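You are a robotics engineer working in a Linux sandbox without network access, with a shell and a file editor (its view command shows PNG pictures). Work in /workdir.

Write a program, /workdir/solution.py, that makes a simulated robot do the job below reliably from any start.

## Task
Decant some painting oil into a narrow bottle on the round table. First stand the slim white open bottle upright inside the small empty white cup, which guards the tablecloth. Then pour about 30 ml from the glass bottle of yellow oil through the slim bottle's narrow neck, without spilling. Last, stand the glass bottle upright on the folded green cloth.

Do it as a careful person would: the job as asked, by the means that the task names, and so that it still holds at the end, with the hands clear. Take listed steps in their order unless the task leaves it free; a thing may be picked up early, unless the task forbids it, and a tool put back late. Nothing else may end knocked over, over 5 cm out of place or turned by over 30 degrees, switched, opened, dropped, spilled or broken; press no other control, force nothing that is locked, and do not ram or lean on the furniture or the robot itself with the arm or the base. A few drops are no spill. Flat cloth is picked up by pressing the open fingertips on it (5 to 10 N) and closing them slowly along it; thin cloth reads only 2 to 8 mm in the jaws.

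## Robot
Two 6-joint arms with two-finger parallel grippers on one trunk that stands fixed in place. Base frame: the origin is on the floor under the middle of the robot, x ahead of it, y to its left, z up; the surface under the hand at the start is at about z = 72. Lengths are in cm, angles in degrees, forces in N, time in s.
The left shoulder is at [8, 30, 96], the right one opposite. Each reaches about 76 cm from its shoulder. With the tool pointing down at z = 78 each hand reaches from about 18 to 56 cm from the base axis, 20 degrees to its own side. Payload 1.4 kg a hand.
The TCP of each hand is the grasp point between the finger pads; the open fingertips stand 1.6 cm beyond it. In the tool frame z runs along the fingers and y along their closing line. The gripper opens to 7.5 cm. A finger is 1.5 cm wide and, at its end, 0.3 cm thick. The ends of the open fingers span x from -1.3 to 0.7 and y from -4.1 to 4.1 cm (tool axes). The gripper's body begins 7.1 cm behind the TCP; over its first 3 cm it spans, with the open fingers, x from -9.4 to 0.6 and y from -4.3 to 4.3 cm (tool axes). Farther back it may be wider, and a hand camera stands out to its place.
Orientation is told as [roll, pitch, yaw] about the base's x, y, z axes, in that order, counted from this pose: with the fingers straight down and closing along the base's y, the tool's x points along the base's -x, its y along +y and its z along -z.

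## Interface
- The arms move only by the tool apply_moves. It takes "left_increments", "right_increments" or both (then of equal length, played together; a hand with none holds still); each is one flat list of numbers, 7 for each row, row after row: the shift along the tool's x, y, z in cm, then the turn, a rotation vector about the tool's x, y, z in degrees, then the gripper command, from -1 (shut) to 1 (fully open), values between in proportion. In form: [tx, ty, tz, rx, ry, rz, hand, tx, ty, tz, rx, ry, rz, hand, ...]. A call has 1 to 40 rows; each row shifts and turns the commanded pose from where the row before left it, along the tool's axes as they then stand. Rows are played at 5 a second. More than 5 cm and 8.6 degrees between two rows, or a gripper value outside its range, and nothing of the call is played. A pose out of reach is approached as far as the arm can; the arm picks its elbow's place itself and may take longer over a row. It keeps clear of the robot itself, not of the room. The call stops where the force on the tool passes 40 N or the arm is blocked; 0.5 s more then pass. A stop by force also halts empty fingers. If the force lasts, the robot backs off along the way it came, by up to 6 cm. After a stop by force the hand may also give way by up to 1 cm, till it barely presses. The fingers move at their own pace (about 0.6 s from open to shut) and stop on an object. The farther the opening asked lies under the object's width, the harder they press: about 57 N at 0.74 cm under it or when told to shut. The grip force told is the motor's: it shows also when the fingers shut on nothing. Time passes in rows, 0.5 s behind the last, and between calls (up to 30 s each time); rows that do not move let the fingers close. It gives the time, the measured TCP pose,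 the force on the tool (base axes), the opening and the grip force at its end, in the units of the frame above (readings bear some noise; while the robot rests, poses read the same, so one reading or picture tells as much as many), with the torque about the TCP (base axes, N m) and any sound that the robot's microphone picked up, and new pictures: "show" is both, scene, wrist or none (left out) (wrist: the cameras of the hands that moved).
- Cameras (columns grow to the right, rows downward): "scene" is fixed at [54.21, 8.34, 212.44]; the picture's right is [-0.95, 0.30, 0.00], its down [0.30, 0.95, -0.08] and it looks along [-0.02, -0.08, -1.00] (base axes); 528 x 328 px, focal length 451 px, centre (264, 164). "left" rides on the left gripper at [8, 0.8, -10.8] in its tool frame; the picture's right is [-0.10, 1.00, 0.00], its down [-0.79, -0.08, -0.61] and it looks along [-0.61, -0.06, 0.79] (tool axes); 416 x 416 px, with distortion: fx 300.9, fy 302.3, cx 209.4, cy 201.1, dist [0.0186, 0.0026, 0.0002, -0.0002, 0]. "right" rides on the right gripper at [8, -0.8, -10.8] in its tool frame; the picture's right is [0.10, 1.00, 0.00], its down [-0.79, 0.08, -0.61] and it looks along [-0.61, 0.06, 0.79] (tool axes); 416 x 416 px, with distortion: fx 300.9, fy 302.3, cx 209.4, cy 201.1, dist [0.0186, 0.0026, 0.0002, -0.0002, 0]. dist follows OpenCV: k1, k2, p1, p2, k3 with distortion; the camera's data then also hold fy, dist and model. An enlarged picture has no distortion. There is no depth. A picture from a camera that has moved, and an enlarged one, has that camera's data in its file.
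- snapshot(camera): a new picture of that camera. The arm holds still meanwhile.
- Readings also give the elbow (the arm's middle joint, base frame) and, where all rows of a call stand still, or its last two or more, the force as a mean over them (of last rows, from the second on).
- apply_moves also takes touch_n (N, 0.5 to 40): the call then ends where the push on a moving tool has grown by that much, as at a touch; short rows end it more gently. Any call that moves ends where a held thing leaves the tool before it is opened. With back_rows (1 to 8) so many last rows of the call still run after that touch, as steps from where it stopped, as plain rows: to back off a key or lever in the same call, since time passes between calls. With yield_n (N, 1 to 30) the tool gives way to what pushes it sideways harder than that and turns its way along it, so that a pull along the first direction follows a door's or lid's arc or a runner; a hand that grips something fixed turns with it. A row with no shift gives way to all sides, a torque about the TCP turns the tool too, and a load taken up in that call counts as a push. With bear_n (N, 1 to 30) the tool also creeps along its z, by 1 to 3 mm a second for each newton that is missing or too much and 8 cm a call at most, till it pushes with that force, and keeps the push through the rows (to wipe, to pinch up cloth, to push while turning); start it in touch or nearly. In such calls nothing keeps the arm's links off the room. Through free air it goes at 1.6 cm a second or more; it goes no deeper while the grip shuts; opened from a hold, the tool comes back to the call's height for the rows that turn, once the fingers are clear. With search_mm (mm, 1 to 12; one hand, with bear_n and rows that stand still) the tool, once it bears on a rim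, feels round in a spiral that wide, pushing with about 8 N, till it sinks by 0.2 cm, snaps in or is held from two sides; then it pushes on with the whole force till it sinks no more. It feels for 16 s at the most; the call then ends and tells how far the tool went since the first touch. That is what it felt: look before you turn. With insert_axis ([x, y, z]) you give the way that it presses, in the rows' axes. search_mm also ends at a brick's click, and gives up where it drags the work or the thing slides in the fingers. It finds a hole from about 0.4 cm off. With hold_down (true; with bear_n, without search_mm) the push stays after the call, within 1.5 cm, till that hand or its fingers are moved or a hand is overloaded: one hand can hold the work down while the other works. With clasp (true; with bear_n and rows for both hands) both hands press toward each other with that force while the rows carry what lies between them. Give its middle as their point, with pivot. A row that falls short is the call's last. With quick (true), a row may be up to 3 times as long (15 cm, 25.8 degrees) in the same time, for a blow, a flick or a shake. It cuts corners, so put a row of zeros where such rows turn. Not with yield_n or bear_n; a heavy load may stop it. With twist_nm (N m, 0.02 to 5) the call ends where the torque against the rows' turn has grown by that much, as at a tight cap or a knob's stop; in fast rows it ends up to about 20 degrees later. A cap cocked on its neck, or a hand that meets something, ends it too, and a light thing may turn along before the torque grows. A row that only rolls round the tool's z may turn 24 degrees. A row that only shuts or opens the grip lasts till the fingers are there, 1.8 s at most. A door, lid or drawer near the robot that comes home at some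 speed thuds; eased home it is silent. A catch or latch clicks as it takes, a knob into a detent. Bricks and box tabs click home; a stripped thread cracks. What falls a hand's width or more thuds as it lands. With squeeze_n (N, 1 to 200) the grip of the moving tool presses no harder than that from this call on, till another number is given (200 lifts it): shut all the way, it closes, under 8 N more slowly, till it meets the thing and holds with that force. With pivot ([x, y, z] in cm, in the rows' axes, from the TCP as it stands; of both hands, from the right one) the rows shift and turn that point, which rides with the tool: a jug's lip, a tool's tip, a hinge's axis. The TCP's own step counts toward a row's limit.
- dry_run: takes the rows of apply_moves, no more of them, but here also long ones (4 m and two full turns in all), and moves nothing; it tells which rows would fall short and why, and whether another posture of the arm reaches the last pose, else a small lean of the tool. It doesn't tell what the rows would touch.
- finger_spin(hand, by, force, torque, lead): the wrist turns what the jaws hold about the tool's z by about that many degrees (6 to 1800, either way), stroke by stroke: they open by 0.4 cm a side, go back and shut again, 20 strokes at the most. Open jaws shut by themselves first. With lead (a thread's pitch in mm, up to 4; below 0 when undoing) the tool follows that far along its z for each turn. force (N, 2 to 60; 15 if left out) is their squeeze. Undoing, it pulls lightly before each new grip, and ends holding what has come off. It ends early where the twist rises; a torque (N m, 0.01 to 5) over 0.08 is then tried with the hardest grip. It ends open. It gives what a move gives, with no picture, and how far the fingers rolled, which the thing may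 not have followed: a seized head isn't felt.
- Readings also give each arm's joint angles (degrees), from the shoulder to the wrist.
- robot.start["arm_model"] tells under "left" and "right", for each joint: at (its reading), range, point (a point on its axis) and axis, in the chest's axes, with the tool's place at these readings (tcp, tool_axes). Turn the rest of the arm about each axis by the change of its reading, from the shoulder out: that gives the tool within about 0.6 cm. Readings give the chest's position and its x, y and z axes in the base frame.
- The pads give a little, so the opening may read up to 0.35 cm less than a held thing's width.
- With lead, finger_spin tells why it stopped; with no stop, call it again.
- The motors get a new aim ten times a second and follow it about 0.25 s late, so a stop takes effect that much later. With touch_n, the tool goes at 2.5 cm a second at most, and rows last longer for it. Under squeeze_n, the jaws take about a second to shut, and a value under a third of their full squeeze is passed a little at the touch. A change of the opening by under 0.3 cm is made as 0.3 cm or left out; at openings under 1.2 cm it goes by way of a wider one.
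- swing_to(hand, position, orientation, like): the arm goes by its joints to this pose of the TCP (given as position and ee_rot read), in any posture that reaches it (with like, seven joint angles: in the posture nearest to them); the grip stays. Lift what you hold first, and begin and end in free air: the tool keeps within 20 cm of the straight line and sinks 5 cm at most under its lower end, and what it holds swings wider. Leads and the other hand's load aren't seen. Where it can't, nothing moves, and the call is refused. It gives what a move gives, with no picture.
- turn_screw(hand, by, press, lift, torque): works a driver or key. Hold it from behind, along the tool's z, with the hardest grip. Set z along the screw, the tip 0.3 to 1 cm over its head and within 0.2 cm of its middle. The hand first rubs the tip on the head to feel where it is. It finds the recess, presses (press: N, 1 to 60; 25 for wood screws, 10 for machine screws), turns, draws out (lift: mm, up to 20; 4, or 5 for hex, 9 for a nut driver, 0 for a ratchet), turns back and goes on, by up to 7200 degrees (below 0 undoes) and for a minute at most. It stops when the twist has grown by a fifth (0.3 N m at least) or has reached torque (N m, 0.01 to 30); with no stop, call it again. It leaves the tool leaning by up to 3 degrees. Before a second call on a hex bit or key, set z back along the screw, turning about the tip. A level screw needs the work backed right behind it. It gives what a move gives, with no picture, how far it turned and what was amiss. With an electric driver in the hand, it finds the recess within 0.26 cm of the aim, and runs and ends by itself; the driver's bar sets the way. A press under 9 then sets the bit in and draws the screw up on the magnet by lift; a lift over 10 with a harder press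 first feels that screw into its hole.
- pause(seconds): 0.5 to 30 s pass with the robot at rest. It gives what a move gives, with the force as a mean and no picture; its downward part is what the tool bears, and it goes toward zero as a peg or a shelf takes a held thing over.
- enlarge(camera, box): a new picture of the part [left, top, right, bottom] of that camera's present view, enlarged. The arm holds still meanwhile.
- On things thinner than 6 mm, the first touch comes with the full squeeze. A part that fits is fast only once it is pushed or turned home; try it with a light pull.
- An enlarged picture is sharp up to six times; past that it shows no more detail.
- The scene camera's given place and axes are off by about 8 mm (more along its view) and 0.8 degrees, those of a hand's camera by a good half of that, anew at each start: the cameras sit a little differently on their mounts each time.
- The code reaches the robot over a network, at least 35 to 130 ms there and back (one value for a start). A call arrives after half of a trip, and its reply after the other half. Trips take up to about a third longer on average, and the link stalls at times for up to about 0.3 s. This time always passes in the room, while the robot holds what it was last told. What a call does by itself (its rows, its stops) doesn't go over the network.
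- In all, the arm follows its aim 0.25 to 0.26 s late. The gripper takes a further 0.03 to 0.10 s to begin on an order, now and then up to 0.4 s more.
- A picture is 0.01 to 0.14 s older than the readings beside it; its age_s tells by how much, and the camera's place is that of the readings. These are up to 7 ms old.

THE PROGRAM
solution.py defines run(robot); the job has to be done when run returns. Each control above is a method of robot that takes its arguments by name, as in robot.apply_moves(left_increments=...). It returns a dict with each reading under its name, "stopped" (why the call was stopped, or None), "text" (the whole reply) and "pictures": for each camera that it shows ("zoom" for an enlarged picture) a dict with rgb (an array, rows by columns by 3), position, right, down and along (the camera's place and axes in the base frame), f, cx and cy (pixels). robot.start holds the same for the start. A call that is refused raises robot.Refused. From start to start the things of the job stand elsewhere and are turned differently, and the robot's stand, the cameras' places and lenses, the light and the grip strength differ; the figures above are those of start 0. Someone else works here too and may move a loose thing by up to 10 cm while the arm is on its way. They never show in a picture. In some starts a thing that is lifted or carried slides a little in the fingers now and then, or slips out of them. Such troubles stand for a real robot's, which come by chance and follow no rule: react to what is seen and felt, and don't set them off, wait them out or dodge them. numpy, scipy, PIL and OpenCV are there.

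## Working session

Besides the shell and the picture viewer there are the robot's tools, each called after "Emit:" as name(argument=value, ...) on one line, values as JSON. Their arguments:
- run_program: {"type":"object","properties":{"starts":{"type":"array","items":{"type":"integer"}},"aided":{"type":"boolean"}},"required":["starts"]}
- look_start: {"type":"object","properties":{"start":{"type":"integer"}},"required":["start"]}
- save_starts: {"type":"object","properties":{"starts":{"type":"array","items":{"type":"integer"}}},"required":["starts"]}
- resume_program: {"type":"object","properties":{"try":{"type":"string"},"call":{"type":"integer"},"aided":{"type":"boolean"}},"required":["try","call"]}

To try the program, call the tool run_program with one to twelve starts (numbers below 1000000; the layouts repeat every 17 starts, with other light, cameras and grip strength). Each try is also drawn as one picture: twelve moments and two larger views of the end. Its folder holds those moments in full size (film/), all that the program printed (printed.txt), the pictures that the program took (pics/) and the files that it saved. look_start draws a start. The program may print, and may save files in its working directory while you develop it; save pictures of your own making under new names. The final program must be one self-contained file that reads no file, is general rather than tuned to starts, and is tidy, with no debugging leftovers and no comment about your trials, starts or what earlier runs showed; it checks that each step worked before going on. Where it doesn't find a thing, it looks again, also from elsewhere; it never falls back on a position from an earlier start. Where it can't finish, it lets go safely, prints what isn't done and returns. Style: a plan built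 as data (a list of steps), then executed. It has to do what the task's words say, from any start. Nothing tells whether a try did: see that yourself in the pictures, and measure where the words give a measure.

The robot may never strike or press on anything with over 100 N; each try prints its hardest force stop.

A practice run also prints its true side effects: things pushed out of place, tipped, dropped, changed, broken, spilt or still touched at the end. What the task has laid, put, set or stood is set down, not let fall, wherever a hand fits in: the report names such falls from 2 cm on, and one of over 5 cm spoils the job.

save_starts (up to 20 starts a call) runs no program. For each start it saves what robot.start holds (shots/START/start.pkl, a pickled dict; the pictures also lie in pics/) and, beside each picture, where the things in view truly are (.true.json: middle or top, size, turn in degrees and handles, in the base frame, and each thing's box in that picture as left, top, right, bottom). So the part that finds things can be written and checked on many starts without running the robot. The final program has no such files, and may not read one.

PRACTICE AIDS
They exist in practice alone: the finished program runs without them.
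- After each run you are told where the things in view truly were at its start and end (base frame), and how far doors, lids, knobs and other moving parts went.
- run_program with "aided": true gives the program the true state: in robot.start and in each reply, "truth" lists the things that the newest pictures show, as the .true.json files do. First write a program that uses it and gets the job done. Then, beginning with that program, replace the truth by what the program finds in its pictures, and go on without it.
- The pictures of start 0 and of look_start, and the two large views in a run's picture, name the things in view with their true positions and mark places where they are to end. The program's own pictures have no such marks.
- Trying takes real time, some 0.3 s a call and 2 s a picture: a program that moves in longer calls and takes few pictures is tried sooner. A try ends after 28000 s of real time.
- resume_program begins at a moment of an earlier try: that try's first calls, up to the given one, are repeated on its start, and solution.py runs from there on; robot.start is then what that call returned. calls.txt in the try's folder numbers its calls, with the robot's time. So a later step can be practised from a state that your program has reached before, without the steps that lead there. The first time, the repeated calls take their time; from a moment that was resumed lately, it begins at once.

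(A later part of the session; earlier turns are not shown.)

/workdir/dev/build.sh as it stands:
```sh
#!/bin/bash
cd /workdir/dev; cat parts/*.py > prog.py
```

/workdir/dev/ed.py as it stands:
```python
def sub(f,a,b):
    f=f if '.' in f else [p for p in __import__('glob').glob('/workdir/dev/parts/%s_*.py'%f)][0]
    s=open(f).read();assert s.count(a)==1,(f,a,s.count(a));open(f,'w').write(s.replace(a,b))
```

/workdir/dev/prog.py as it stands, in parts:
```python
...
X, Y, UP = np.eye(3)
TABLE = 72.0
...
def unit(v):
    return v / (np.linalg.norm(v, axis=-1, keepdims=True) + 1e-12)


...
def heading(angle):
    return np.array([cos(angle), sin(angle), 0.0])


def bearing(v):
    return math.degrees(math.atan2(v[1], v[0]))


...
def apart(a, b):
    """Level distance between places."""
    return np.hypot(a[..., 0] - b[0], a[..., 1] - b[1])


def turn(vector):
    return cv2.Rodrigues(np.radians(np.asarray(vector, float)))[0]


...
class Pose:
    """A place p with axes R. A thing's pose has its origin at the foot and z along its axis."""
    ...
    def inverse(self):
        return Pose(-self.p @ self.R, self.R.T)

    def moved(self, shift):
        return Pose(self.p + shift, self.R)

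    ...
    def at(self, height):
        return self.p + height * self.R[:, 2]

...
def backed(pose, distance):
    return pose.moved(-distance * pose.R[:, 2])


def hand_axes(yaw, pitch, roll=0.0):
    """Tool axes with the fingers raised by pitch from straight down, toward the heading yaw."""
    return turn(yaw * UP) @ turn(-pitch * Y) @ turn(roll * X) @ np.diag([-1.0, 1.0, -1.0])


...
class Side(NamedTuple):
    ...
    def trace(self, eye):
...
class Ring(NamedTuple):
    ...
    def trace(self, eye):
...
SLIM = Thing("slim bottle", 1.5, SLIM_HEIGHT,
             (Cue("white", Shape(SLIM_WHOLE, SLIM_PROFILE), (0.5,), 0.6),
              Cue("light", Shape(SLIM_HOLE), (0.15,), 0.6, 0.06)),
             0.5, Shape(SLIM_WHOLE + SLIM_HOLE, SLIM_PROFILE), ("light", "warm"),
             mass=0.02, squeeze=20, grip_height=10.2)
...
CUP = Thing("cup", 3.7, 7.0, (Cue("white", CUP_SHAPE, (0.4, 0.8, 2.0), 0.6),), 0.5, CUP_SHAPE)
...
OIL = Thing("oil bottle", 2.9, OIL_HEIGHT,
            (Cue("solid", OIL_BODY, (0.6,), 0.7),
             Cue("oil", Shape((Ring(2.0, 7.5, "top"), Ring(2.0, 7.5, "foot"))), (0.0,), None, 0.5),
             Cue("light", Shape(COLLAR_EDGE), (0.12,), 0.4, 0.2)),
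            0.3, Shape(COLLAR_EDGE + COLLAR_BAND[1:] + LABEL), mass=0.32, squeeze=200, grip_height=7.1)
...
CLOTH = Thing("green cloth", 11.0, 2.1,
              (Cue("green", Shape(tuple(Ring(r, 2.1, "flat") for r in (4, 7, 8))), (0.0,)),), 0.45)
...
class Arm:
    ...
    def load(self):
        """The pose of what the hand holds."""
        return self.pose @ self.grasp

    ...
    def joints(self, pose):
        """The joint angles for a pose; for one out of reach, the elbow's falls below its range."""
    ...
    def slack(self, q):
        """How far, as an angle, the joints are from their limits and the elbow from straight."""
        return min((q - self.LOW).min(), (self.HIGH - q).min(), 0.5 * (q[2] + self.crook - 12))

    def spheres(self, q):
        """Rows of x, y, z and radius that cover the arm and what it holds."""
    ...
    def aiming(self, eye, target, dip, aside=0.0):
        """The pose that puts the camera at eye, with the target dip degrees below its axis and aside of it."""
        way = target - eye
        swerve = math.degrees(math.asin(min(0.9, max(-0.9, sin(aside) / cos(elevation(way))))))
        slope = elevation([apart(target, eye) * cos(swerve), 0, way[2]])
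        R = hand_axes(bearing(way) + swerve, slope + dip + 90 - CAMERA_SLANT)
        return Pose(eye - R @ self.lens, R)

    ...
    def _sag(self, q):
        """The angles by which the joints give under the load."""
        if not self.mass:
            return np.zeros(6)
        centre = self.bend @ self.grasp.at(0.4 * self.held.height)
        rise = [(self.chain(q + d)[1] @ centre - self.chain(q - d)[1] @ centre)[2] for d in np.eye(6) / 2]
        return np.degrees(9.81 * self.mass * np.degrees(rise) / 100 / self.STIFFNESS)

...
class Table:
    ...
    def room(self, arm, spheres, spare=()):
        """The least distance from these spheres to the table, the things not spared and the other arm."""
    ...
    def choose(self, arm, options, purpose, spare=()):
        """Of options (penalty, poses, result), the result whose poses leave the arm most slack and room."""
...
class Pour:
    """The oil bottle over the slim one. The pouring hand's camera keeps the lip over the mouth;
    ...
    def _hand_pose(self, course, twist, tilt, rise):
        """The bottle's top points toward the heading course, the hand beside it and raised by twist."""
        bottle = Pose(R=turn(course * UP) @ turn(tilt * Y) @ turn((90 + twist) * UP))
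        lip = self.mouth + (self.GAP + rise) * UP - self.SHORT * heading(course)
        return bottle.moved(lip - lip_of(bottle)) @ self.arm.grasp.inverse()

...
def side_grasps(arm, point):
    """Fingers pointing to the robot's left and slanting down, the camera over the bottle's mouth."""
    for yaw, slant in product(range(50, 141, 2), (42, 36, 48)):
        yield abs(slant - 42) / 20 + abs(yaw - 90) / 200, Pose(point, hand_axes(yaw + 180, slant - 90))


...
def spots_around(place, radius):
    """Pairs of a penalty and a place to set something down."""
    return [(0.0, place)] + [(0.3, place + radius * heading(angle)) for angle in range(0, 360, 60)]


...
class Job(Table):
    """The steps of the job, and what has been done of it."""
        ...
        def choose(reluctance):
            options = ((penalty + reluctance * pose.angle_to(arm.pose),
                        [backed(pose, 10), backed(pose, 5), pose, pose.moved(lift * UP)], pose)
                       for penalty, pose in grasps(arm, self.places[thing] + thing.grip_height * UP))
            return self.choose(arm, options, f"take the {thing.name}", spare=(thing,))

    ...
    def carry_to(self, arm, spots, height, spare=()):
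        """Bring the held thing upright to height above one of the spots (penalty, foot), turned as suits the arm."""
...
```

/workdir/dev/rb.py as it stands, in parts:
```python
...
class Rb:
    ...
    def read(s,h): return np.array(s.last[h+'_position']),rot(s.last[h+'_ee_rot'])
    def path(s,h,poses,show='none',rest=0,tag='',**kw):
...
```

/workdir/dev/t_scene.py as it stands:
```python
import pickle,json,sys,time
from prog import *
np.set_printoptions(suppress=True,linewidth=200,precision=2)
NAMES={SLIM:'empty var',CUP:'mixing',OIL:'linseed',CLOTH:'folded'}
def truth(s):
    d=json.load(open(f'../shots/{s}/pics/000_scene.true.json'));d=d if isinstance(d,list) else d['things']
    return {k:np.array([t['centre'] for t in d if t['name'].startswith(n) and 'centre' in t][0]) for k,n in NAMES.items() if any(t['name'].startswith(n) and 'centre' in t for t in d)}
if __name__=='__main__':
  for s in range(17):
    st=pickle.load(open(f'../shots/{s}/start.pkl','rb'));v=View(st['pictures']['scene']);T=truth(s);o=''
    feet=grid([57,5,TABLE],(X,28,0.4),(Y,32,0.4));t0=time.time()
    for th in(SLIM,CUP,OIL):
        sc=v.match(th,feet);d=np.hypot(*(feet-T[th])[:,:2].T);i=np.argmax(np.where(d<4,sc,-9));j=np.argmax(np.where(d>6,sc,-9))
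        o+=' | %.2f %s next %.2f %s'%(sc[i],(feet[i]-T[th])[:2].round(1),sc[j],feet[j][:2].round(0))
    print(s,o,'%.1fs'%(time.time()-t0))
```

```bash
cd /workdir; python dev/brief.py 034 2>&1 | cut -c1-260; awk '/pour 30/{f=1} f' runs/034_start112/trace.txt | grep -v "inhand" | head -40 | cut -c1-200
```

```text
===== 034_start1 140 t215 165 10 52 grips 2.90@10.3 5.62@7.2
   126 t188 CLOTH changed 0 green 191 true [ -0.6   0.5 -14.4]
   135 t199 CLOTH changed 0 green 180 true [-1.1  0.6 -8.2]
   q FINGERS 0.98@0/0.97 SLIM 0.83@6/0.57 CUP 0.86@48/0.75 RIM 1.00@20/0.87 NECK 0.89@85/0.06 OIL 0.79@39/0.33 COLLAR 0.81@76/0.75 BAND 0.80@80/0.47
   rest j4 max 4.3 norm max 4.4 mean 3.4
   V 52:187 56:177 62:178 67:180 71:182 73:182 74:182 77:181 77:182 79:182 80:176 80:173 81:169 81:159 82:158 82:157 82:154 81:154 82:151 72:152 75:150 77:153 78:151 maxhead 0.51
   gap [-0.26 -0.17  1.36] min [-0.58 -0.26  0.31] max [0.09 0.01 1.79] true-own [ 0.19 -0.21  0.19  0.67] first [-1.4   0.68  1.66]
===== 034_start112 96 t258 150 5 64 grips 2.94@10.5 5.67@7.0
   59 t134 ## setback: the right hand's way is out of reach
   66 t166 ## setback: the right hand cannot get into place to pour
   71 t182 ## setback: the right hand cannot get into place to pour
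   75 t193 ## setback: the right hand cannot get into place to pour
   79 t204 ## setback: the right hand cannot get into place to pour
   96 t258 ## not done: pour 30 ml into the slim bottle; stand the oil bottle on the cloth; take the hands clear
   q FINGERS 0.99@0/0.98 SLIM 0.89@6/0.45 CUP 0.89@74/0.74 RIM 1.00@20/1.00 NECK 0.84@55/0.30 OIL 0.81@36/0.48 COLLAR 0.85@58/0.73 BAND 0.83@59/0.76
   rest j4 max 4.2 norm max 4.5 mean 2.8
   V 63:191 68:192 maxhead -0.74
===== 034_start120 137 t225 165 10 52 grips 2.92@10.1 5.60@7.2
   124 t199 CLOTH changed 0 green 185 true [ -1.3   0.2 -14.5]
   132 t209 CLOTH changed 0 green 170 true [-1.7  0.2 -8.2]
   q FINGERS 0.96@0/0.95 SLIM 0.87@8/0.51 CUP 0.86@34/0.77 RIM 1.00@22/0.96 NECK 0.76@72/0.41 OIL 0.81@42/0.30 COLLAR 0.88@100/0.55 BAND 0.95@64/0.86
   rest j4 max 4.9 norm max 5.0 mean 3.8
   V 52:214 56:214 62:214 65:215 66:215 68:215 70:216 72:216 73:214 74:211 75:208 76:204 76:202 76:199 77:195 78:193 78:186 68:183 71:186 73:185 74:185 maxhead 0.50
   gap [-0.37 -0.14  1.38] min [-0.55 -0.48  0.74] max [-0.09  0.04  2.27] true-own [ 0.1  -0.15  0.15  0.71] first [-1.6   0.7   2.26]
===== 034_start137 140 t222 160 15 52 grips 2.92@10.3 5.62@7.1
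   126 t195 CLOTH changed 0 green 170 true [ -0.4  -1.4 -13.8]
   127 t195 SLID oil bottle [-0.14  0.02  0.64] 0.00
   135 t206 CLOTH changed 0 green 155 true [-1.3 -1.3 -8.2]
   q FINGERS 0.99@0/0.93 SLIM 0.80@6/0.59 CUP 0.87@50/0.72 RIM 1.00@22/0.78 NECK 0.80@69/0.10 OIL 0.76@39/0.37 COLLAR 0.85@82/0.65 BAND 0.91@86/0.83
   rest j4 max 4.1 norm max 4.3 mean 3.5
   V 52:181 57:175 62:174 67:178 71:181 72:181 74:182 77:182 77:180 79:181 80:177 80:172 81:166 81:160 82:158 82:155 82:154 82:152 81:151 72:153 75:151 76:151 78:152 maxhead 0.54
   gap [-0.36 -0.25  1.35] min [-0.63 -0.36  0.71] max [-0.21 -0.08  1.78] true-own [ 0.12 -0.24  0.12  1.17] first [-1.75  0.78  2.04]
46 t105 ## pour 30 ml into the slim bottle
47 t105 watch 0.65 0.84 cup [60.6 17.3]e[0.5 0.2] gree [ 61.7 -19.6]e[ 0.5 -0.2]
48 t112 l 25 at [58.3 30.6 87. ] err [0.22 0.12 0.01] dq [ 0.   0.2 -0.4 -0.3  0.2 -0.1] sl 12 op 7.48
49 t112   see CUP sc 0.81 q 0.93 (0.31 0.93) d [ 0.21  0.67 -0.29] lean [ 5.8 -1.9 -0. ] true-place [ 0.26 -0.5  -0.61]
50 t115 l 5 at [58.2 30.9 86.1] err [-0.03 -0.06 -0.55] dq [ 0.   0.8 -0.1 -0.1 -0.4  0. ] sl 15 op 7.48
51 t115   see CUP sc 0.82 q 0.91 (0.91 0.91 0.91) d [ 0.01 -0.13  0.46] lean [1.2 0.  0. ] true-place [ 0.25 -0.37 -1.07]
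51 t115 STANCE 150 5 64 watch [-5.37 26.86 -1.7 ]
53 t123   GAP 3.5 cm 1.8 lead 1.8 q [-0.1 -0.7 -0.3 -2.2  1.6  0.2] sag [ 0.  -1.3 -0.8 -1.8  1.7  0.2] trim [ 0.  -0.5  0.2] [ 0.3 -0.5 -0.3] F [7.7, 3.7, -3.0]
54 t129   GAP 6.4 cm 3.9 lead 4.4 q [ 0.  -0.7 -1.4 -4.2 -0.1  0.3] sag [ 0.  -1.7 -1.1 -4.3 -0.   0.5] trim [ 0.  -0.5  0.2] [ 0.3 -0.5 -0.3] F [-2.5, -2.0, -1.3]
54 t129 r 49 at [67.  14.2 88.6] err [-0.36 -0.02 -1.34] dq [ 0.1  0.4  0.4  1.1  0.3 -0.1] sl 4 op 5.67 T [65.7 14.1 89.5] 61
55 t129   see COLLAR sc 0.76 q 0.86 (0.86 0.86) d [ 0.14 -0.06  0.03] lean [ 0.  0. -0.] 
55 t129   see NECK sc 0.46 q 0.84 (0.41 0.84 0.84) d [ 1.64 -0.46 -1.62] lean [-2.2  0.1 -0. ] 
55 t129 AIM gap [1.35 0.47 4.2 ] tilt 63.2 mouth [62.47 17.41 86.59] true [1.36 0.81 4.52] tilt 61
56 t129 KEYS enlarge False False None
56 t129   see BAND sc 0.95 q 1.00 (0.20 1.00) d [-0.03 -0.02 -0.3 ] lean [-0.   0.3 -0.4] 
56 t129 GAUGE tilt 63.2 level -1.37 head -1.35 V 191.4 off [-1.67  0.5   1.67] 
57 t134   GAP 6.4 cm 4.2 lead 5.5 q [ 0.  -0.4 -2.4 -3.4  0.   0.4] sag [ 0.  -1.7 -1.1 -4.4 -0.   0.5] trim [-0.1 -0.6 -0.4] [-0.  -0.7 -0.6] F [7.1, 3.7, -4.8]
57 t134 r 5 at [68.8 13.6 85.7] err [-0.21 -0.09 -0.84] dq [ 0.  -0.1  1.3 -0.3 -0.  -0.1] sl 3 op 5.67 T [67.4 13.1 86.6] 66
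58 t134   see COLLAR sc 0.73 q 0.85 (0.85 0.85) d [ 0.05 -0.03  0.04] lean [ 0.  0. -0.] 
58 t134   see NECK sc 0.30 q 0.98 (0.46 0.98) d [ 0.48  0.49 -0.29] lean [-3.3 -2.  -0. ] 
58 t134 AIM gap [-0.14  0.81  1.08] tilt 68.1 mouth [62.96 17.89 86.28] true [-0.43  0.86  1.01] tilt 66
59 t134   see BAND sc 0.76 q 0.83 (0.41 0.83 0.87) d [-0.25 -0.13  0.07] lean [ 0.1  0.4 -0.4] 
59 t134 GAUGE tilt 68.1 level -0.98 head -0.74 V 191.9 off [-1.92  0.37  1.73] 
59 t134 r 2 at [68.8 13.6 85.7] err [  1.98   1.33 -14.73] dq [ -0.2  -9.4  52.3 -40.7   0.8   1.8] sl -23 op 5.67 T [67.4 13.1 86.6] 66
59 t134 r 7 at [68.8 13.6 85.7] err [  3.22   1.94 -17.2 ] dq [  0.1  -4.9  52.3 -49.1  -1.5  -3.8] sl -23 op 5.67 T [67.4 13.1 86.6] 66
59 t134 ## setback: the right hand's way is out of reach
59 t134 ## free the hands after a setback
60 t138 l 7 at [58.2 31.  94.6] err [ 0.02  0.09 -0.07] dq [ 0.  -0.2  0.5 -0.4  0.2  0.1] sl 3 op 7.48
61 t144 l 28 at [30.9 33.  99.1] err [-0.13  0.03  0.1 ] dq [ 0.1 -0.3  0.1  0.1 -0.1  0.3] sl 9 op 7.48
62 t154   GAP 2.0 cm 0.9 lead 1.7 q [ 0.   0.  -0.6 -0.9  1.5  0.3] sag [ 0.  -1.1 -0.6 -0.6  1.7  0.1] trim [-0.1 -0.9 -0.2] [ 0.1 -1.3 -0.5] F [-9.0, 0.3, -1.6]
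63 t162   GAP 2.8 cm 0.9 lead 2.6 q [ 0.1 -0.3  0.2 -0.2  2.8  0.5] sag [ 0.  -0.6 -0.4  0.8  2.7 -0. ] trim [-0.1 -0.9 -0.2] [ 0.1 -1.3 -0.5] F [-0.5, -0.8, -3.3]
63 t162 r 64 at [ 37.5 -21.2  91.2] err [ 0.56 -0.22 -0.01] dq [-0.   0.4 -1.2 -0.3 -0.6 -0.5] sl 34 op 5.67 T [ 37.1 -21.6  91. ] 2
63 t162 ## see that it stands upright
64 t166 l 16 at [48.2 19.7 89. ] err [-0.21  0.05 -0.17] dq [-0.   0.1  0.1  0.4  0.1 -0.1] sl 36 op 7.48
65 t166   see CUP sc 0.74 q 0.91 (0.31 0.91 0.91) d [ 0.34 -0.78  0.32] lean [-3.3 -2.6 -0. ] true-place [-0.1   0.41 -1.39]
65 t166   see NECK sc 0.82 q 0.96 (0.96 0.96) d [-0.25  0.13 -0.02] lean [-0.5 -0.4  0. ] 
65 t166 ## pour 30 ml into the slim bottle
66 t166 watch 0.66 0.86 cup [61.2 17.1]e[-0.1  0.4] gree [ 62.2 -20.1]e[0.  0.3]
66 t166 ## setback: the right hand cannot get into place to pour
66 t166 ## free the hands after a setback
```

```bash
cd /workdir/dev; cat > /tmp/e.py <<'EOF'
from ed import sub
sub('d','''        self.link, self.side = link, side
''','''        self.link, self.side = link, side
        self.sense = 1 if side == "right" else -1       # the sign of headings that lead across the body
''')
sub('f','''            poses = [self._hand_pose(course, twist, tilt, rise) for tilt, rise in ((first, self.HOVER), (70, 2), (90, 0))]
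            yield abs(twist - 5) / 80 + abs(course - 150) / 150 + (first - 52) / 40, poses, (course, twist, first)
''','''            penalty = abs(twist - 5) / 80 + abs(course - 150) / 150 + (first - 52) / 40
            course *= self.arm.sense
            poses = [self._hand_pose(course, twist, *stage) for stage in ((first, self.HOVER), (70, 2), (90, 0))]
            yield penalty, poses, (course, twist, first)
''')
sub('f','turn((90 + twist) * UP))','turn(self.arm.sense * (90 + twist) * UP))')
sub('f','''                pose = self.watcher.aiming(target + distance * heading(self.course - angle), target, -5)
''','''                eye = target + distance * heading(self.course - self.arm.sense * angle)
                pose = self.watcher.aiming(eye, target, -5)
''')
sub('g','''    """Fingers pointing to the robot's left and slanting down, the camera over the bottle's mouth."""
    for yaw, slant in product(range(50, 141, 2), (42, 36, 48)):
        yield abs(slant - 42) / 20 + abs(yaw - 90) / 200, Pose(point, hand_axes(yaw + 180, slant - 90))''','''    """Fingers pointing across the body and slanting down, the camera over the bottle's mouth."""
    for yaw, slant in product(range(50, 141, 2), (42, 36, 48)):
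        yield abs(slant - 42) / 20 + abs(yaw - 90) / 200, Pose(point, hand_axes(arm.sense * yaw + 180, slant - 90))''')
EOF
PYTHONPATH=. python /tmp/e.py; ./build.sh; cat > t_left.py <<'EOF'
import pickle,sys
from prog import *
from t_scene import truth
np.set_printoptions(suppress=True,linewidth=200,precision=0)
def parked(a): return a.joints(Pose(a.base*[0,1.1,0]+[31,0,TABLE+27],hand_axes(0,0)))
def tryit(f):
    try: return f()
    except Trouble as e: return None
for s in range(17):
    class R: start=pickle.load(open(f'../shots/{s}/start.pkl','rb'))
    T=truth(s);print('%2d cup'%s,T[CUP][:2],'oil',T[OIL][:2],'cloth',T[CLOTH][:2])
    for side in(1,0):
        J=Job(R);a,w=J.arms[side],J.arms[1-side]
        J.places={t:np.array([*T[t][:2],TABLE]) for t in(CUP,CLOTH,OIL)};J.places[SLIM]=J.places[CUP].copy();J.nested=True
        for b in J.arms: b.aim=parked(b)
        o='     %s d%.0f'%(a.side[0],apart(J.places[CUP],a.base))
        g=tryit(lambda:J.choose(a,((p,[backed(x,10),backed(x,5),x,x.moved(7*UP)],x) for p,x in side_grasps(a,J.places[OIL]+7.1*UP)),'x',spare=(OIL,)))
        o+=' pick '+('yaw %4.0f sl%3.0f room %.1f'%(bearing(g.R[:,2]),min(a.slack(a.joints(x)) for x in(backed(g,10),g,g.moved(7*UP))),J.room(a,a.spheres(a.joints(g)),(OIL,))) if g else 'NO')
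        J.origins[OIL]=J.places.pop(OIL);a.held=OIL;a.mass=.32
        hand=Pose([0,0,7.1],hand_axes(270,42-90));g=hand.inverse();axis=unit(g.R[:,2]*[1,0,1]);toward=unit(axis*axis[2]-UP)
        a.grasp=Pose(g.at(10)-10*axis,np.stack([toward,np.cross(axis,toward),axis],1));J.link.readings[a.side+'_opening']=5.6
        P=tryit(lambda:Pour(J,a,w))
        if P:
            qs=[a.joints(P._hand_pose(P.course,P.twist,t,r)) for t,r in((P.first_tilt,2.6),(70,2),(90,0))]
            o+=' | pour %d %d %d sl%3.0f n%.1f j4 %.1f'%(P.course,P.twist,P.first_tilt,min(map(a.slack,qs)),max(np.linalg.norm(a._sag(q)) for q in qs),max(abs(a._sag(q)[3]) for q in qs))
            got=[];J.travel=lambda arm,pose:got.append((arm,pose));tryit(P.post_watcher)
            if got: p=got[0][1];e=p@w.lens-J.places[SLIM];o+=' | watch %4.0f d%.0f sl%3.0f'%(bearing(e)-P.course,np.hypot(*e[:2]),w.slack(w.joints(p)))
            a.aim=qs[0]
        got=[];J.travel=lambda arm,pose:got.append((arm,pose));top=J.places[CLOTH]+2.1*UP
        tryit(lambda:J.carry_to(a,spots_around(top+0.7*heading(bearing(J.CENTRE-top)),2.0),7))
        o+=' | cloth d%.0f '%apart(top,a.base)+('sl%3.0f'%min(a.slack(a.joints(got[0][1].moved(-d*UP))) for d in(0,7)) if got else 'NO')
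        print(o)
EOF
python t_left.py
```

```text
 0 cup [59. 11.] oil [47.  9.] cloth [ 54. -10.]
     r d67 pick yaw  108 sl 12 room 3.2 | pour 160 10 58 sl 12 n4.9 j4 4.5 | watch  -54 d27 sl 24 | cloth d52 sl 16
     l d57 pick yaw  -90 sl 17 room 3.3 | pour -155 5 52 sl 13 n4.5 j4 4.2 | watch   54 d27 sl 18 | cloth d63 sl  3
 1 cup [56. 16.] oil [41. -1.] cloth [ 54. -14.]
     r d68 pick yaw  100 sl 12 room 3.3 | pour 165 10 58 sl 12 n4.9 j4 4.5 | watch  -54 d27 sl 34 | cloth d50 sl 17
     l d52 pick yaw -102 sl 12 room 3.3 | pour -150 5 52 sl 13 n4.5 j4 4.2 | watch   54 d27 sl 17 | cloth d65 NO
 2 cup [56.  4.] oil [45. -7.] cloth [ 60. -17.]
     r d60 pick yaw   92 sl 15 room 3.3 | pour 170 5 52 sl 13 n4.6 j4 4.2 | watch  -54 d27 sl 42 | cloth d56 sl 12
     l d57 pick NO | pour -155 10 52 sl 13 n4.7 j4 4.4 | watch   54 d27 sl 29 | cloth d72 NO
 3 cup [58.  5.] oil [63. -6.] cloth [ 51. -23.]
     r d63 pick yaw   80 sl  1 room 3.3 | pour 170 5 52 sl 13 n4.6 j4 4.2 | watch  -54 d27 sl 37 | cloth d45 sl 16
     l d58 pick NO | pour -160 5 52 sl 13 n4.6 j4 4.2 | watch   54 d27 sl 28 | cloth d70 NO
 4 cup [65.  1.] oil [ 44. -13.] cloth [ 60. -21.]
     r d66 pick yaw   90 sl 25 room 3.3 | pour 150 15 52 sl 13 n4.8 j4 4.4 | watch  -43 d29 sl 17 | cloth d55 sl 15
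     l d65 pick yaw -112 sl 11 room 3.3 | pour -155 10 52 sl 13 n4.8 j4 4.4 | watch   49 d27 sl 16 | cloth d74 NO
 5 cup [63.  8.] oil [61. -7.] cloth [ 48. -21.]
     r d68 pick yaw   84 sl  6 room 3.3 | pour 155 10 58 sl 12 n4.9 j4 4.5 | watch  -54 d27 sl 13 | cloth d43 sl 13
     l d61 pick NO | pour -150 10 52 sl 13 n4.7 j4 4.3 | watch   49 d27 sl 13 | cloth d66 NO
 6 cup [58.  7.] oil [47.  4.] cloth [ 58. -16.]
     r d64 pick yaw  104 sl 14 room 1.8 | pour 170 5 52 sl 12 n4.6 j4 4.2 | watch  -54 d27 sl 38 | cloth d54 sl 14
     l d57 pick yaw  -92 sl 11 room 1.5 | pour -160 5 52 sl 13 n4.5 j4 4.2 | watch   54 d27 sl 29 | cloth d69 NO
 7 cup [63.  9.] oil [48.  4.] cloth [ 46. -22.]
     r d69 pick yaw  104 sl 15 room 3.3 | pour 150 15 58 sl 12 n4.9 j4 4.4 | watch  -48 d29 sl 12 | cloth d41 sl 16
     l d60 pick yaw  -94 sl 13 room 3.3 | pour -155 5 52 sl 12 n4.6 j4 4.2 | watch   54 d29 sl 14 | cloth d66 NO
 8 cup [58. 10.] oil [51.  2.] cloth [ 49. -22.]
     r d66 pick yaw  100 sl 15 room 3.1 | pour 165 10 52 sl 12 n4.8 j4 4.4 | watch  -54 d27 sl 34 | cloth d43 sl 15
     l d56 pick NO | pour -155 5 52 sl 12 n4.6 j4 4.2 | watch   54 d27 sl 23 | cloth d68 NO
 9 cup [67.  7.] oil [58. -6.] cloth [ 63. -26.]
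     r d71 pick yaw   88 sl 11 room 3.3 | pour 150 5 64 sl  9 n5.0 j4 4.5 | watch  -38 d29 sl 17 | cloth d57 sl 11
     l d65 pick NO | pour -150 10 52 sl 13 n4.8 j4 4.4 | watch   38 d29 sl 18 | cloth d80 NO
10 cup [61. 18.] oil [45.  3.] cloth [ 62. -20.]
     r d73 pick yaw  102 sl 12 room 3.3 | pour 150 5 64 sl  6 n5.0 j4 4.5 | watch  -43 d29 sl 18 | cloth d57 sl 10
     l d56 pick yaw  -96 sl 13 room 3.3 | pour -150 5 52 sl 14 n4.5 j4 4.1 | watch   48 d29 sl 11 | cloth d75 NO
11 cup [58.  6.] oil [46. -8.] cloth [ 62. -21.]
     r d63 pick yaw   90 sl 13 room 3.3 | pour 170 5 52 sl 12 n4.6 j4 4.2 | watch  -54 d27 sl 39 | cloth d57 sl  9
     l d58 pick yaw -100 sl  4 room 1.1 | pour -160 5 52 sl 13 n4.6 j4 4.2 | watch   54 d27 sl 28 | cloth d76 NO
12 cup [55. 13.] oil [42.  1.] cloth [ 49. -16.]
     r d66 pick yaw  102 sl 12 room 3.3 | pour 170 10 52 sl 13 n4.8 j4 4.4 | watch  -54 d27 sl 41 | cloth d45 sl 13
     l d52 pick yaw  -92 sl  2 room 2.8 | pour -155 5 52 sl 15 n4.4 j4 4.1 | watch   54 d27 sl 26 | cloth d62 sl  2
13 cup [52.  3.] oil [60. -4.] cloth [ 47. -22.]
     r d57 pick yaw   86 sl  5 room 2.4 | pour 170 5 52 sl 13 n4.5 j4 4.2 | watch  -54 d27 sl 47 | cloth d42 sl 14
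     l d54 pick NO | pour -165 5 52 sl 13 n4.5 j4 4.2 | watch   54 d27 sl 43 | cloth d66 NO
14 cup [58.  8.] oil [51. -1.] cloth [ 60. -15.]
     r d65 pick yaw   96 sl 13 room 3.3 | pour 165 10 52 sl 13 n4.8 j4 4.4 | watch  -54 d27 sl 34 | cloth d56 sl 12
     l d57 pick NO | pour -150 10 52 sl 13 n4.7 j4 4.4 | watch   54 d27 sl 18 | cloth d71 NO
15 cup [61.  6.] oil [50.  0.] cloth [ 58. -16.]
     r d66 pick yaw   98 sl 13 room 3.3 | pour 155 15 52 sl 13 n4.8 j4 4.4 | watch  -54 d27 sl 17 | cloth d54 sl 14
     l d60 pick yaw  -96 sl 11 room 0.8 | pour -150 10 52 sl 12 n4.7 j4 4.4 | watch   49 d27 sl 17 | cloth d70 NO
16 cup [64. 14.] oil [49.  4.] cloth [ 55. -17.]
     r d73 pick yaw  102 sl 13 room 3.3 | pour 145 5 64 sl  6 n5.0 j4 4.5 | watch  -38 d29 sl 13 | cloth d50 sl 15
     l d61 pick yaw  -94 sl 13 room 3.3 | pour -150 5 52 sl 12 n4.6 j4 4.2 | watch   43 d29 sl 11 | cloth d67 NO
```

```bash
cd /workdir/dev; cat > /tmp/s.py <<'EOF'
import glob,re,pickle,numpy as np,sys
sys.path.insert(0,'.')
np.set_printoptions(suppress=True,precision=1,linewidth=200)
def nums(s): return [float(x) for x in re.findall(r'-?\d+\.?\d*',s)]
for f in sorted(glob.glob('../runs/0[23]*/trace.txt')):
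    L=open(f).read().split('\n');A=[l for l in L if 'AIM' in l and 'mouth' in l]
    if len(A)<2: continue
    try: R=pickle.load(open(f.replace('.txt','.pkl'),'rb'))
    except Exception as e: continue
    n=int(A[1].split()[0]);r=[x for x in R if x['n']<=n][-1];t=[v for k,v in r['truth'].items() if k.startswith('empty var')]
    if not t: continue
    t=np.array(t[0]['centre'])+[0,0,7.5];m=np.array(nums(A[min(6,len(A)-1)][A[min(6,len(A)-1)].index('mouth'):])[:3]);u=t[:2]-[6,-30];d=np.linalg.norm(u);u/=d
    sl=[nums(l[l.index('sl '):])[0] for l in L if ' sl ' in l and l.split()[2]=='r' and int(A[0].split()[0])-1<=int(l.split()[0])<=int(A[-1].split()[0])]
    s=int(f.split('start')[1].split('/')[0])
    print(f.split('/')[2],s%17,'d %.1f'%d,'radial %.1f'%((m-t)[:2]@u),'err',m-t,'minslack',min(sl),[l.split()[3:6] for l in L if 'STANCE' in l][0])
EOF
python /tmp/s.py
```

```text
020_start0 0 d 67.8 radial 0.4 err [0.3 0.3 0.1] minslack 12.0 ['165', '5', '58']
020_start4 4 d 67.1 radial 0.0 err [ 0.1 -0.2  0.5] minslack 12.0 ['150', '15', '58']
023_start17 0 d 67.4 radial 0.6 err [0.5 0.4 0.1] minslack 12.0 ['165', '5', '58']
024_start17 0 d 67.3 radial 0.6 err [0.5 0.4 0.1] minslack 12.0 ['165', '5', '58']
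025_start105 3 d 63.2 radial 0.6 err [ 0.8 -0.2 -0.5] minslack 13.0 ['170', '10', '52']
025_start109 7 d 68.8 radial -0.4 err [-0.6  0.3  1.7] minslack 12.0 ['160', '5', '64']
025_start110 8 d 65.3 radial -0.1 err [-0.2  0.   1.6] minslack 12.0 ['170', '10', '52']
025_start118 16 d 73.7 radial 0.0 err [-0.4  0.6  2.2] minslack 7.0 ['145', '5', '64']
026_start109 7 d 69.9 radial -0.2 err [-0.5  0.4  1.8] minslack 11.0 ['150', '10', '64']
026_start111 9 d 71.1 radial -0.3 err [-0.2 -0.2  0.6] minslack 9.0 ['145', '10', '64']
026_start112 10 d 72.8 radial 0.5 err [ 0.1  0.5 -0.5] minslack 4.0 ['150', '5', '64']
026_start118 16 d 73.3 radial -0.0 err [-0.3  0.3  2.2] minslack 5.0 ['150', '5', '64']
028_start103 1 d 68.5 radial -0.2 err [-1.3  1.1  2.9] minslack 11.0 ['165', '10', '52']
028_start104 2 d 60.1 radial 0.5 err [ 0.7 -0.2 -0.6] minslack 13.0 ['175', '5', '52']
028_start107 5 d 68.0 radial 0.6 err [ 0.4  0.5 -0.1] minslack 11.0 ['155', '10', '58']
028_start108 6 d 63.5 radial 0.4 err [ 0.4  0.2 -0.2] minslack 12.0 ['165', '10', '52']
028_start114 12 d 65.9 radial 0.5 err [0.2 0.5 0.1] minslack 13.0 ['170', '10', '52']
028_start115 13 d 56.8 radial -0.3 err [-0.5  0.3  1.1] minslack 13.0 ['170', '5', '52']
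028_start116 14 d 65.0 radial 0.1 err [0.1 0.  0.5] minslack 12.0 ['165', '10', '52']
028_start117 15 d 66.1 radial -0.5 err [-0.7  0.1  2.2] minslack 13.0 ['160', '10', '52']
029_start103 1 d 68.6 radial -0.0 err [-1.2  1.3  2.7] minslack 13.0 ['160', '10', '58']
032_start103 1 d 68.5 radial -0.1 err [-1.2  1.3  2.6] minslack 12.0 ['160', '10', '58']
032_start121 2 d 60.2 radial 0.4 err [ 0.7 -0.3 -0.6] minslack 13.0 ['175', '5', '52']
034_start1 1 d 68.4 radial -0.2 err [-1.4  1.2  2.7] minslack 12.0 ['165', '10', '52']
034_start112 10 d 73.0 radial 1.4 err [ 1.6  0.3 -1.1] minslack 3.0 ['150', '5', '64']
034_start120 1 d 68.4 radial -0.2 err [-1.1  1.   2.7] minslack 12.0 ['165', '10', '52']
034_start137 1 d 68.2 radial -0.1 err [-1.1  1.1  2.8] minslack 12.0 ['160', '15', '52']
```

```bash
cd /workdir; for s in 120 1; do echo == $s; awk '/STANCE/{f=1} /stand the oil/{f=0} f' runs/034_start$s/trace.txt | grep "GAP\| r [0-9]* at\|AIM" | sed -E 's/ +/ /g; s/GAP.*lead [0-9.]+//; s/F \[[^]]*\]//; s/t[0-9]+//g; s/at \[[^]]*\]//; s/op.*//; s/sag \[[^]]*\]//; s/AIM.*true//; s/err \[[^]]*\]//' | awk '/ q \[/{printf "\n"} {printf "%s", $0}' | sed -E 's/ +/ /g' | cut -c1-200; done
```

```text
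== 120

55 q [-0.1 -0.7 -0.6 -1.4 1.8 -0.3] trim [-0.1 -0.2 -0.7] [-0.1 -0.1 -0.5] 
56 q [-0.2 -1. -0.4 -3.6 0.7 0.3] trim [-0.1 -0.2 -0.7] [-0.1 -0.1 -0.5] 56 r 56 dq [ 0.4 0.5 -0.1 0.2 -0.6 0.2] sl 12 57 [-1.6 0.7 2.26] tilt 52
59 q [-0. -1.4 -1.1 -3.8 0.4 0.3] trim [-0.2 -0.1 -0.8] [-0.4 -0. -0.6] 59 r 4 dq [ 0. 0.7 0.6 0.1 -0.1 0.2] sl 14 60 [-0.29 0.14 1.5 ] tilt 56
62 q [-0.1 -0.8 -0.9 -4. 0.2 0.4] trim [-0.5 -0.3 -0.8] [-0.8 -0.4 -0.6] 62 r 4 dq [ 0. -0.1 0.1 0.2 0.1 -0. ] sl 15 63 [-0.23 -0.13 2. ] tilt 62
65 q [-0. -1.1 -0.1 -4.9 0.3 0.3] trim [-0.4 -0.3 -1. ] [-0.8 -0.4 -0.7] 65 r 3 dq [-0. 0.2 -0.7 1. 0. 0.1] sl 16 66 [-0.43 -0.15 1.53] tilt 65
68 q [-0. -1.1 -0.3 -4.6 0.5 0.3] trim [-0.5 -0.1 -1.6] [-0.9 0. -1. ] 68 r 2 dq [ 0. 0.2 -0.2 0.3 -0.2 0.1] sl 17 69 [-0.37 -0.16 1.09] tilt 67
71 q [-0.1 -1.3 -0.1 -4.4 0.5 0.3] trim [-0.6 -0.1 -1.8] [-0.9 0.1 -1.1] 71 r 1 dq [ 0. 0.3 -0.3 0.1 -0.1 0. ] sl 17 72 [-0.41 -0.16 1.04] tilt 6974 [-0.41 -0.16 0.94] tilt 69
75 q [-0. -1.6 -0.2 -4.4 0.2 0.3] trim [-0.8 0. -1.8] [-1. 0.3 -1.1] 75 r 2 dq [-0. 0.3 -0. -0. 0.2 -0. ] sl 17 76 [-0.39 -0.04 0.79] tilt 71
78 q [ 0. -1.7 -0.4 -4.3 0.2 0.4] trim [-1. 0. -1.8] [-1.1 0.3 -1.1] 78 r 2 dq [-0.1 0.3 0.2 -0.1 0.1 -0.1] sl 18 79 [-0.35 -0.06 0.74] tilt 73
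81 q [-0. -1.6 -0.6 -4.3 0.2 0.3] trim [-1.2 -0. -1.7] [-1.2 0.2 -1.1] 81 r 1 dq [-0. -0. 0.3 -0.1 0.1 0.1] sl 18 82 [-0.35 -0.06 1.24] tilt 73
84 q [ 0. -1.6 -1.4 -3.8 0.4 0.4] trim [-1.2 -0.1 -1.7] [-1.2 -0. -1.1] 84 r 1 dq [-0. 0. 0.9 -0.6 -0.2 -0. ] sl 18 85 [-0.35 0.01 0.79] tilt 75
87 q [ 0. -1.1 -0.1 -4.6 0.1 0.4] trim [-1.2 -0.7 -1.3] [-1.2 -0.3 -0.9] 87 r 1 dq [ 0. -0.5 -0.7 0.4 0.2 -0. ] sl 18 88 [-0.55 -0.28 2.27] tilt 76
90 q [-0.2 -1.1 -0.4 -4.1 0.4 0.2] trim [-0.9 -0.2 -1.4] [-1.1 -0.1 -1.1] 90 r 1 dq [ 0.2 -0.2 -0.2 -0.4 -0.1 0.2] sl 18 91 [-0.09 -0.48 1.87] tilt 76
93 q [ 0.1 -1.2 -0.4 -4.3 0. 0.4] trim [-0.8 -0.2 -1.2] [-1. 0. -1.] 93 r 1 dq [-0.2 -0.1 -0. -0. 0.3 -0.1] sl 19 94 [-0.4 -0.07 1.44] tilt 77
96 q [ 0.1 -1.4 -0.9 -3.8 0.1 0.3] trim [-0.8 -0.2 -1.2] [-1. 0.1 -1. ] 96 r 1 dq [-0.1 0.1 0.5 -0.5 0.1 0.1] sl 19 97 [-0.33 0.04 1.04] tilt 77
99 q [ 0. -1.2 -0.7 -3.9 0.3 0.3] trim [-0.8 -0.3 -0.9] [-1. -0.2 -0.8] 99 r 1 dq [ 0. -0.1 -0. -0.3 -0.1 -0. ] sl 19 100 [-0.47 -0.21 1.51] tilt 78
102 q [ 0.1 -1.4 -0.2 -4.4 -0. 0.2] trim [-0.8 -0.3 -0.8] [-1. -0.2 -0.6] 102 r 1 dq [-0.1 0.1 -0.5 0.4 0.2 0.2] sl 19 103 [-0.47 -0.18 1.61] tilt 78
105 q [ 0.1 -1.4 -0.4 -4.2 -0. 0.3] trim [-0.9 -0.2 -1. ] [-1. 0.1 -0.8] 105 r 1 dq [-0.1 0.1 -0.1 0.1 0.2 -0.1] sl 19 106 [-0.39 -0.07 1.29] tilt 79
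108 q [ 0.1 -0.9 -0.1 -4.1 0. 0.4] trim [-0.9 -0.2 -1.1] [-1. 0.1 -0.8] 108 r 5 dq [-0.1 -0.5 -0.3 0. 0.1 -0.2] sl 17 
111 q [ 0.2 -0.9 -1.1 -3.6 -0. 0.1] trim [-0.8 -0. -1.1] [-0.8 0.2 -0.8] 111 r 3 dq [-0.1 -0.3 0.8 -0.5 0.1 0.2] sl 18 112 [-0.06 -0.08 1.37] tilt 72
114 q [-0. -0.6 -0.6 -3.9 0.3 0.2] trim [-0.6 -0.2 -0.7] [-0.7 -0.3 -0.6] 114 r 2 dq [ 0.2 -0.4 -0.1 -0. -0.3 0. ] sl 18 115 [-0.53 -0.1 1.82] tilt 74
117 q [ 0.1 -0.7 -0.3 -4.1 0.1 0.3] trim [-0.4 -0.2 -0.7] [-0.5 -0.2 -0.6] 117 r 1 dq [ 0. -0.1 -0.4 0.1 0. -0.1] sl 18 118 [-0.37 -0.26 1.59] tilt 75
120 q [-0.1 -0.9 -0.2 -3.6 0.3 0.1] trim [-0.3 -0.1 -0.8] [-0.5 -0. -0.7] 120 r 9 dq [ 0.1 0.1 -0.3 -0. -0. 0. ] sl 12 
== 1

52 q [ 0. -0.1 -1. -1.4 1.7 -0.1] trim [-0. 0.2 -0.6] [ 0.1 0. -1.1] 
53 q [-0.1 -0.8 -0.9 -3.4 0.5 0.3] trim [-0. 0.2 -0.6] [ 0.1 0. -1.1] 53 r 56 dq [ 0.2 0.5 0.7 -0.1 -0.7 0.1] sl 12 54 [-1.4 0.68 1.66] tilt 52
56 q [-0.1 -0.7 -0.6 -4.1 0.4 0.2] trim [-0.2 0. -0.5] [-0.1 -0.4 -1. ] 56 r 4 dq [ 0.1 0.1 0.2 0.5 -0.3 0.2] sl 14 57 [-0.48 -0.12 3.09] tilt 57
59 q [ 0. -0.9 -0.8 -3.9 0.2 0.2] trim [-0.2 -0. -0.8] [-0.2 -0.5 -1.2] 59 r 4 dq [-0.1 0.3 0.3 -0.1 0. 0. ] sl 15 60 [-0.45 -0.13 2.4 ] tilt 62
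62 q [-0.1 -0.7 -0.5 -4.3 0.4 0.3] trim [-0.4 -0.1 -0.8] [-0.3 -0.7 -1.2] 62 r 4 dq [ 0.1 -0.1 -0.1 0.3 -0.2 -0. ] sl 17 63 [-0.44 -0.16 2.27] tilt 68
65 q [-0. -0.7 -1. -3.5 0.3 0.3] trim [-0.4 -0.1 -0.9] [-0.3 -0.6 -1.2] 65 r 3 dq [-0. 0.1 0.5 -0.7 0.1 -0. ] sl 18 66 [-0.22 -0.2 1.37] tilt 72
68 q [-0.2 -0.9 -0.6 -3.6 0.3 0.4] trim [-0.4 -0.2 -0.5] [-0.3 -0.9 -1. ] 68 r 2 dq [ 0.1 0.1 -0.1 -0.2 -0. -0.1] sl 18 69 [-0.33 -0.13 1.34] tilt 73
71 q [-0. -0.9 -0.5 -3.9 0.1 0.4] trim [-0.4 -0.2 -0.3] [-0.4 -0.8 -0.9] 71 r 2 dq [-0. 0.1 -0.2 0.2 0.2 -0. ] sl 18 72 [-0.4 -0.15 1.19] tilt 7574 [-0.4 -0.15 1.09] tilt 75
75 q [-0.3 -0.8 -0.6 -3.7 0.3 0.2] trim [-0.5 -0.2 -0.5] [-0.4 -0.7 -1. ] 75 r 2 dq [ 0.2 0. -0.1 -0.2 -0.1 0.2] sl 19 76 [-0.08 -0.5 1.44] tilt 77
78 q [-0.1 -1.3 -1.2 -3.5 0.4 0.5] trim [-0.5 -0.1 -0.4] [-0.4 -0.7 -1. ] 78 r 1 dq [-0. 0.5 0.6 -0.4 -0.2 -0.3] sl 20 79 [0.09 0.01 0.31] tilt 78
81 q [ 0.2 -0.9 -0.5 -3.9 -0.3 0.5] trim [-0.8 -0.3 -0.1] [-0.5 -1.1 -0.8] 81 r 1 dq [-0.3 -0.1 -0.3 0.3 0.6 -0.1] sl 19 82 [-0.37 -0.13 1.79] tilt 79
84 q [ 0.1 -0.8 -0.1 -4.3 0.2 0.4] trim [-0.7 -0.1 -0.1] [-0.5 -1. -0.8] 84 r 1 dq [-0. -0.1 -0.5 0.7 -0.1 0. ] sl 20 85 [-0.58 -0.15 1.66] tilt 80
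87 q [ 0. -0.8 -0.5 -4. 0.2 0.3] trim [-0.7 0. -0.6] [-0.4 -0.7 -1.1] 87 r 1 dq [ 0. -0.1 -0. -0. -0.1 0.1] sl 20 88 [-0.39 -0.09 1.33] tilt 81
90 q [ 0.2 -1. -1.1 -3.6 0. 0.5] trim [-0.7 0. -0.6] [-0.4 -0.6 -1.1] 90 r 1 dq [-0.2 0.1 0.6 -0.4 0.1 -0.1] sl 20 91 [-0.17 -0.14 0.91] tilt 82
93 q [ 0.1 -0.7 -0.9 -3.6 0. 0.3] trim [-0.7 0. -0.3] [-0.4 -0.6 -0.9] 93 r 1 dq [-0. -0.1 0.5 -0.2 0. 0.1] sl 20 94 [-0.17 -0.12 1.31] tilt 82
96 q [ 0.1 -0.6 -0.9 -3.7 0.1 0.5] trim [-0.6 -0.3 -0.2] [-0.4 -0.8 -0.9] 96 r 1 dq [ 0.1 -0.2 0.2 0. 0. -0.1] sl 20 97 [-0.24 -0.23 1.51] tilt 82
99 q [ 0. -0.6 -0.8 -3.7 0. 0.5] trim [-0.5 -0.4 -0.2] [-0.3 -0.8 -0.9] 99 r 1 dq [ 0.1 -0.1 -0.1 0. 0.1 -0. ] sl 20 100 [-0.24 -0.23 1.61] tilt 82
102 q [ 0.1 -0.6 -0.7 -3.9 -0. 0.5] trim [-0.5 -0.3 -0.2] [-0.2 -0.8 -0.9] 102 r 1 dq [-0. -0.1 -0.1 0.2 0.1 -0. ] sl 20 103 [-0.24 -0.23 1.51] tilt 82
105 q [ 0.1 -0.8 -0.6 -4.1 -0. 0.4] trim [-0.5 -0.3 -0.4] [-0.2 -0.7 -1. ] 105 r 1 dq [-0. 0.2 -0.2 0.2 0. 0.1] sl 20 106 [-0.24 -0.25 1.41] tilt 82
108 q [ 0.1 -0.7 -0.6 -3.6 -0.1 0.5] trim [-0.5 -0.3 -0.5] [-0.3 -0.7 -1. ] 108 r 1 dq [-0. 0. -0.1 -0.4 0.1 -0. ] sl 20 109 [-0.34 -0.26 1.58] tilt 83
111 q [ 0. -0.7 -0.6 -3.3 -0. 0.5] trim [-0.6 -0.2 -0.3] [-0.3 -0.6 -0.9] 111 r 4 dq [ 0.1 0. -0.1 -0.4 0. -0. ] sl 18 
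114 q [-0. -0.7 -0.7 -3.5 0.1 0.2] trim [-0.6 -0.2 -0.2] [-0.3 -0.6 -0.7] 114 r 2 dq [ 0.1 -0. 0.1 -0.1 -0.1 0.3] sl 19 115 [-0.17 -0.23 1.37] tilt 76
117 q [ 0. -0.9 -0.6 -3.3 -0.1 0.3] trim [-0.5 -0.2 -0.1] [-0.3 -0.6 -0.7] 117 r 2 dq [ 0. 0.2 -0.1 -0.2 0.2 0. ] sl 19 118 [-0.25 -0.22 1.14] tilt 77
120 q [ 0.1 -0.8 -0.7 -3.4 -0. 0.4] trim [-0.6 -0.2 0. ] [-0.4 -0.6 -0.6] 120 r 1 dq [-0. -0.1 0.1 -0. 0. -0.1] sl 19 121 [-0.34 -0.27 1.39] tilt 79
123 q [-0.1 -0.2 -1. -2.8 0.2 0.5] trim [-0.6 -0.2 0. ] [-0.4 -0.6 -0.6] 123 r 11 dq [ 0.1 -0.6 0.4 -0.1 -0.1 -0.2] sl 11 
```

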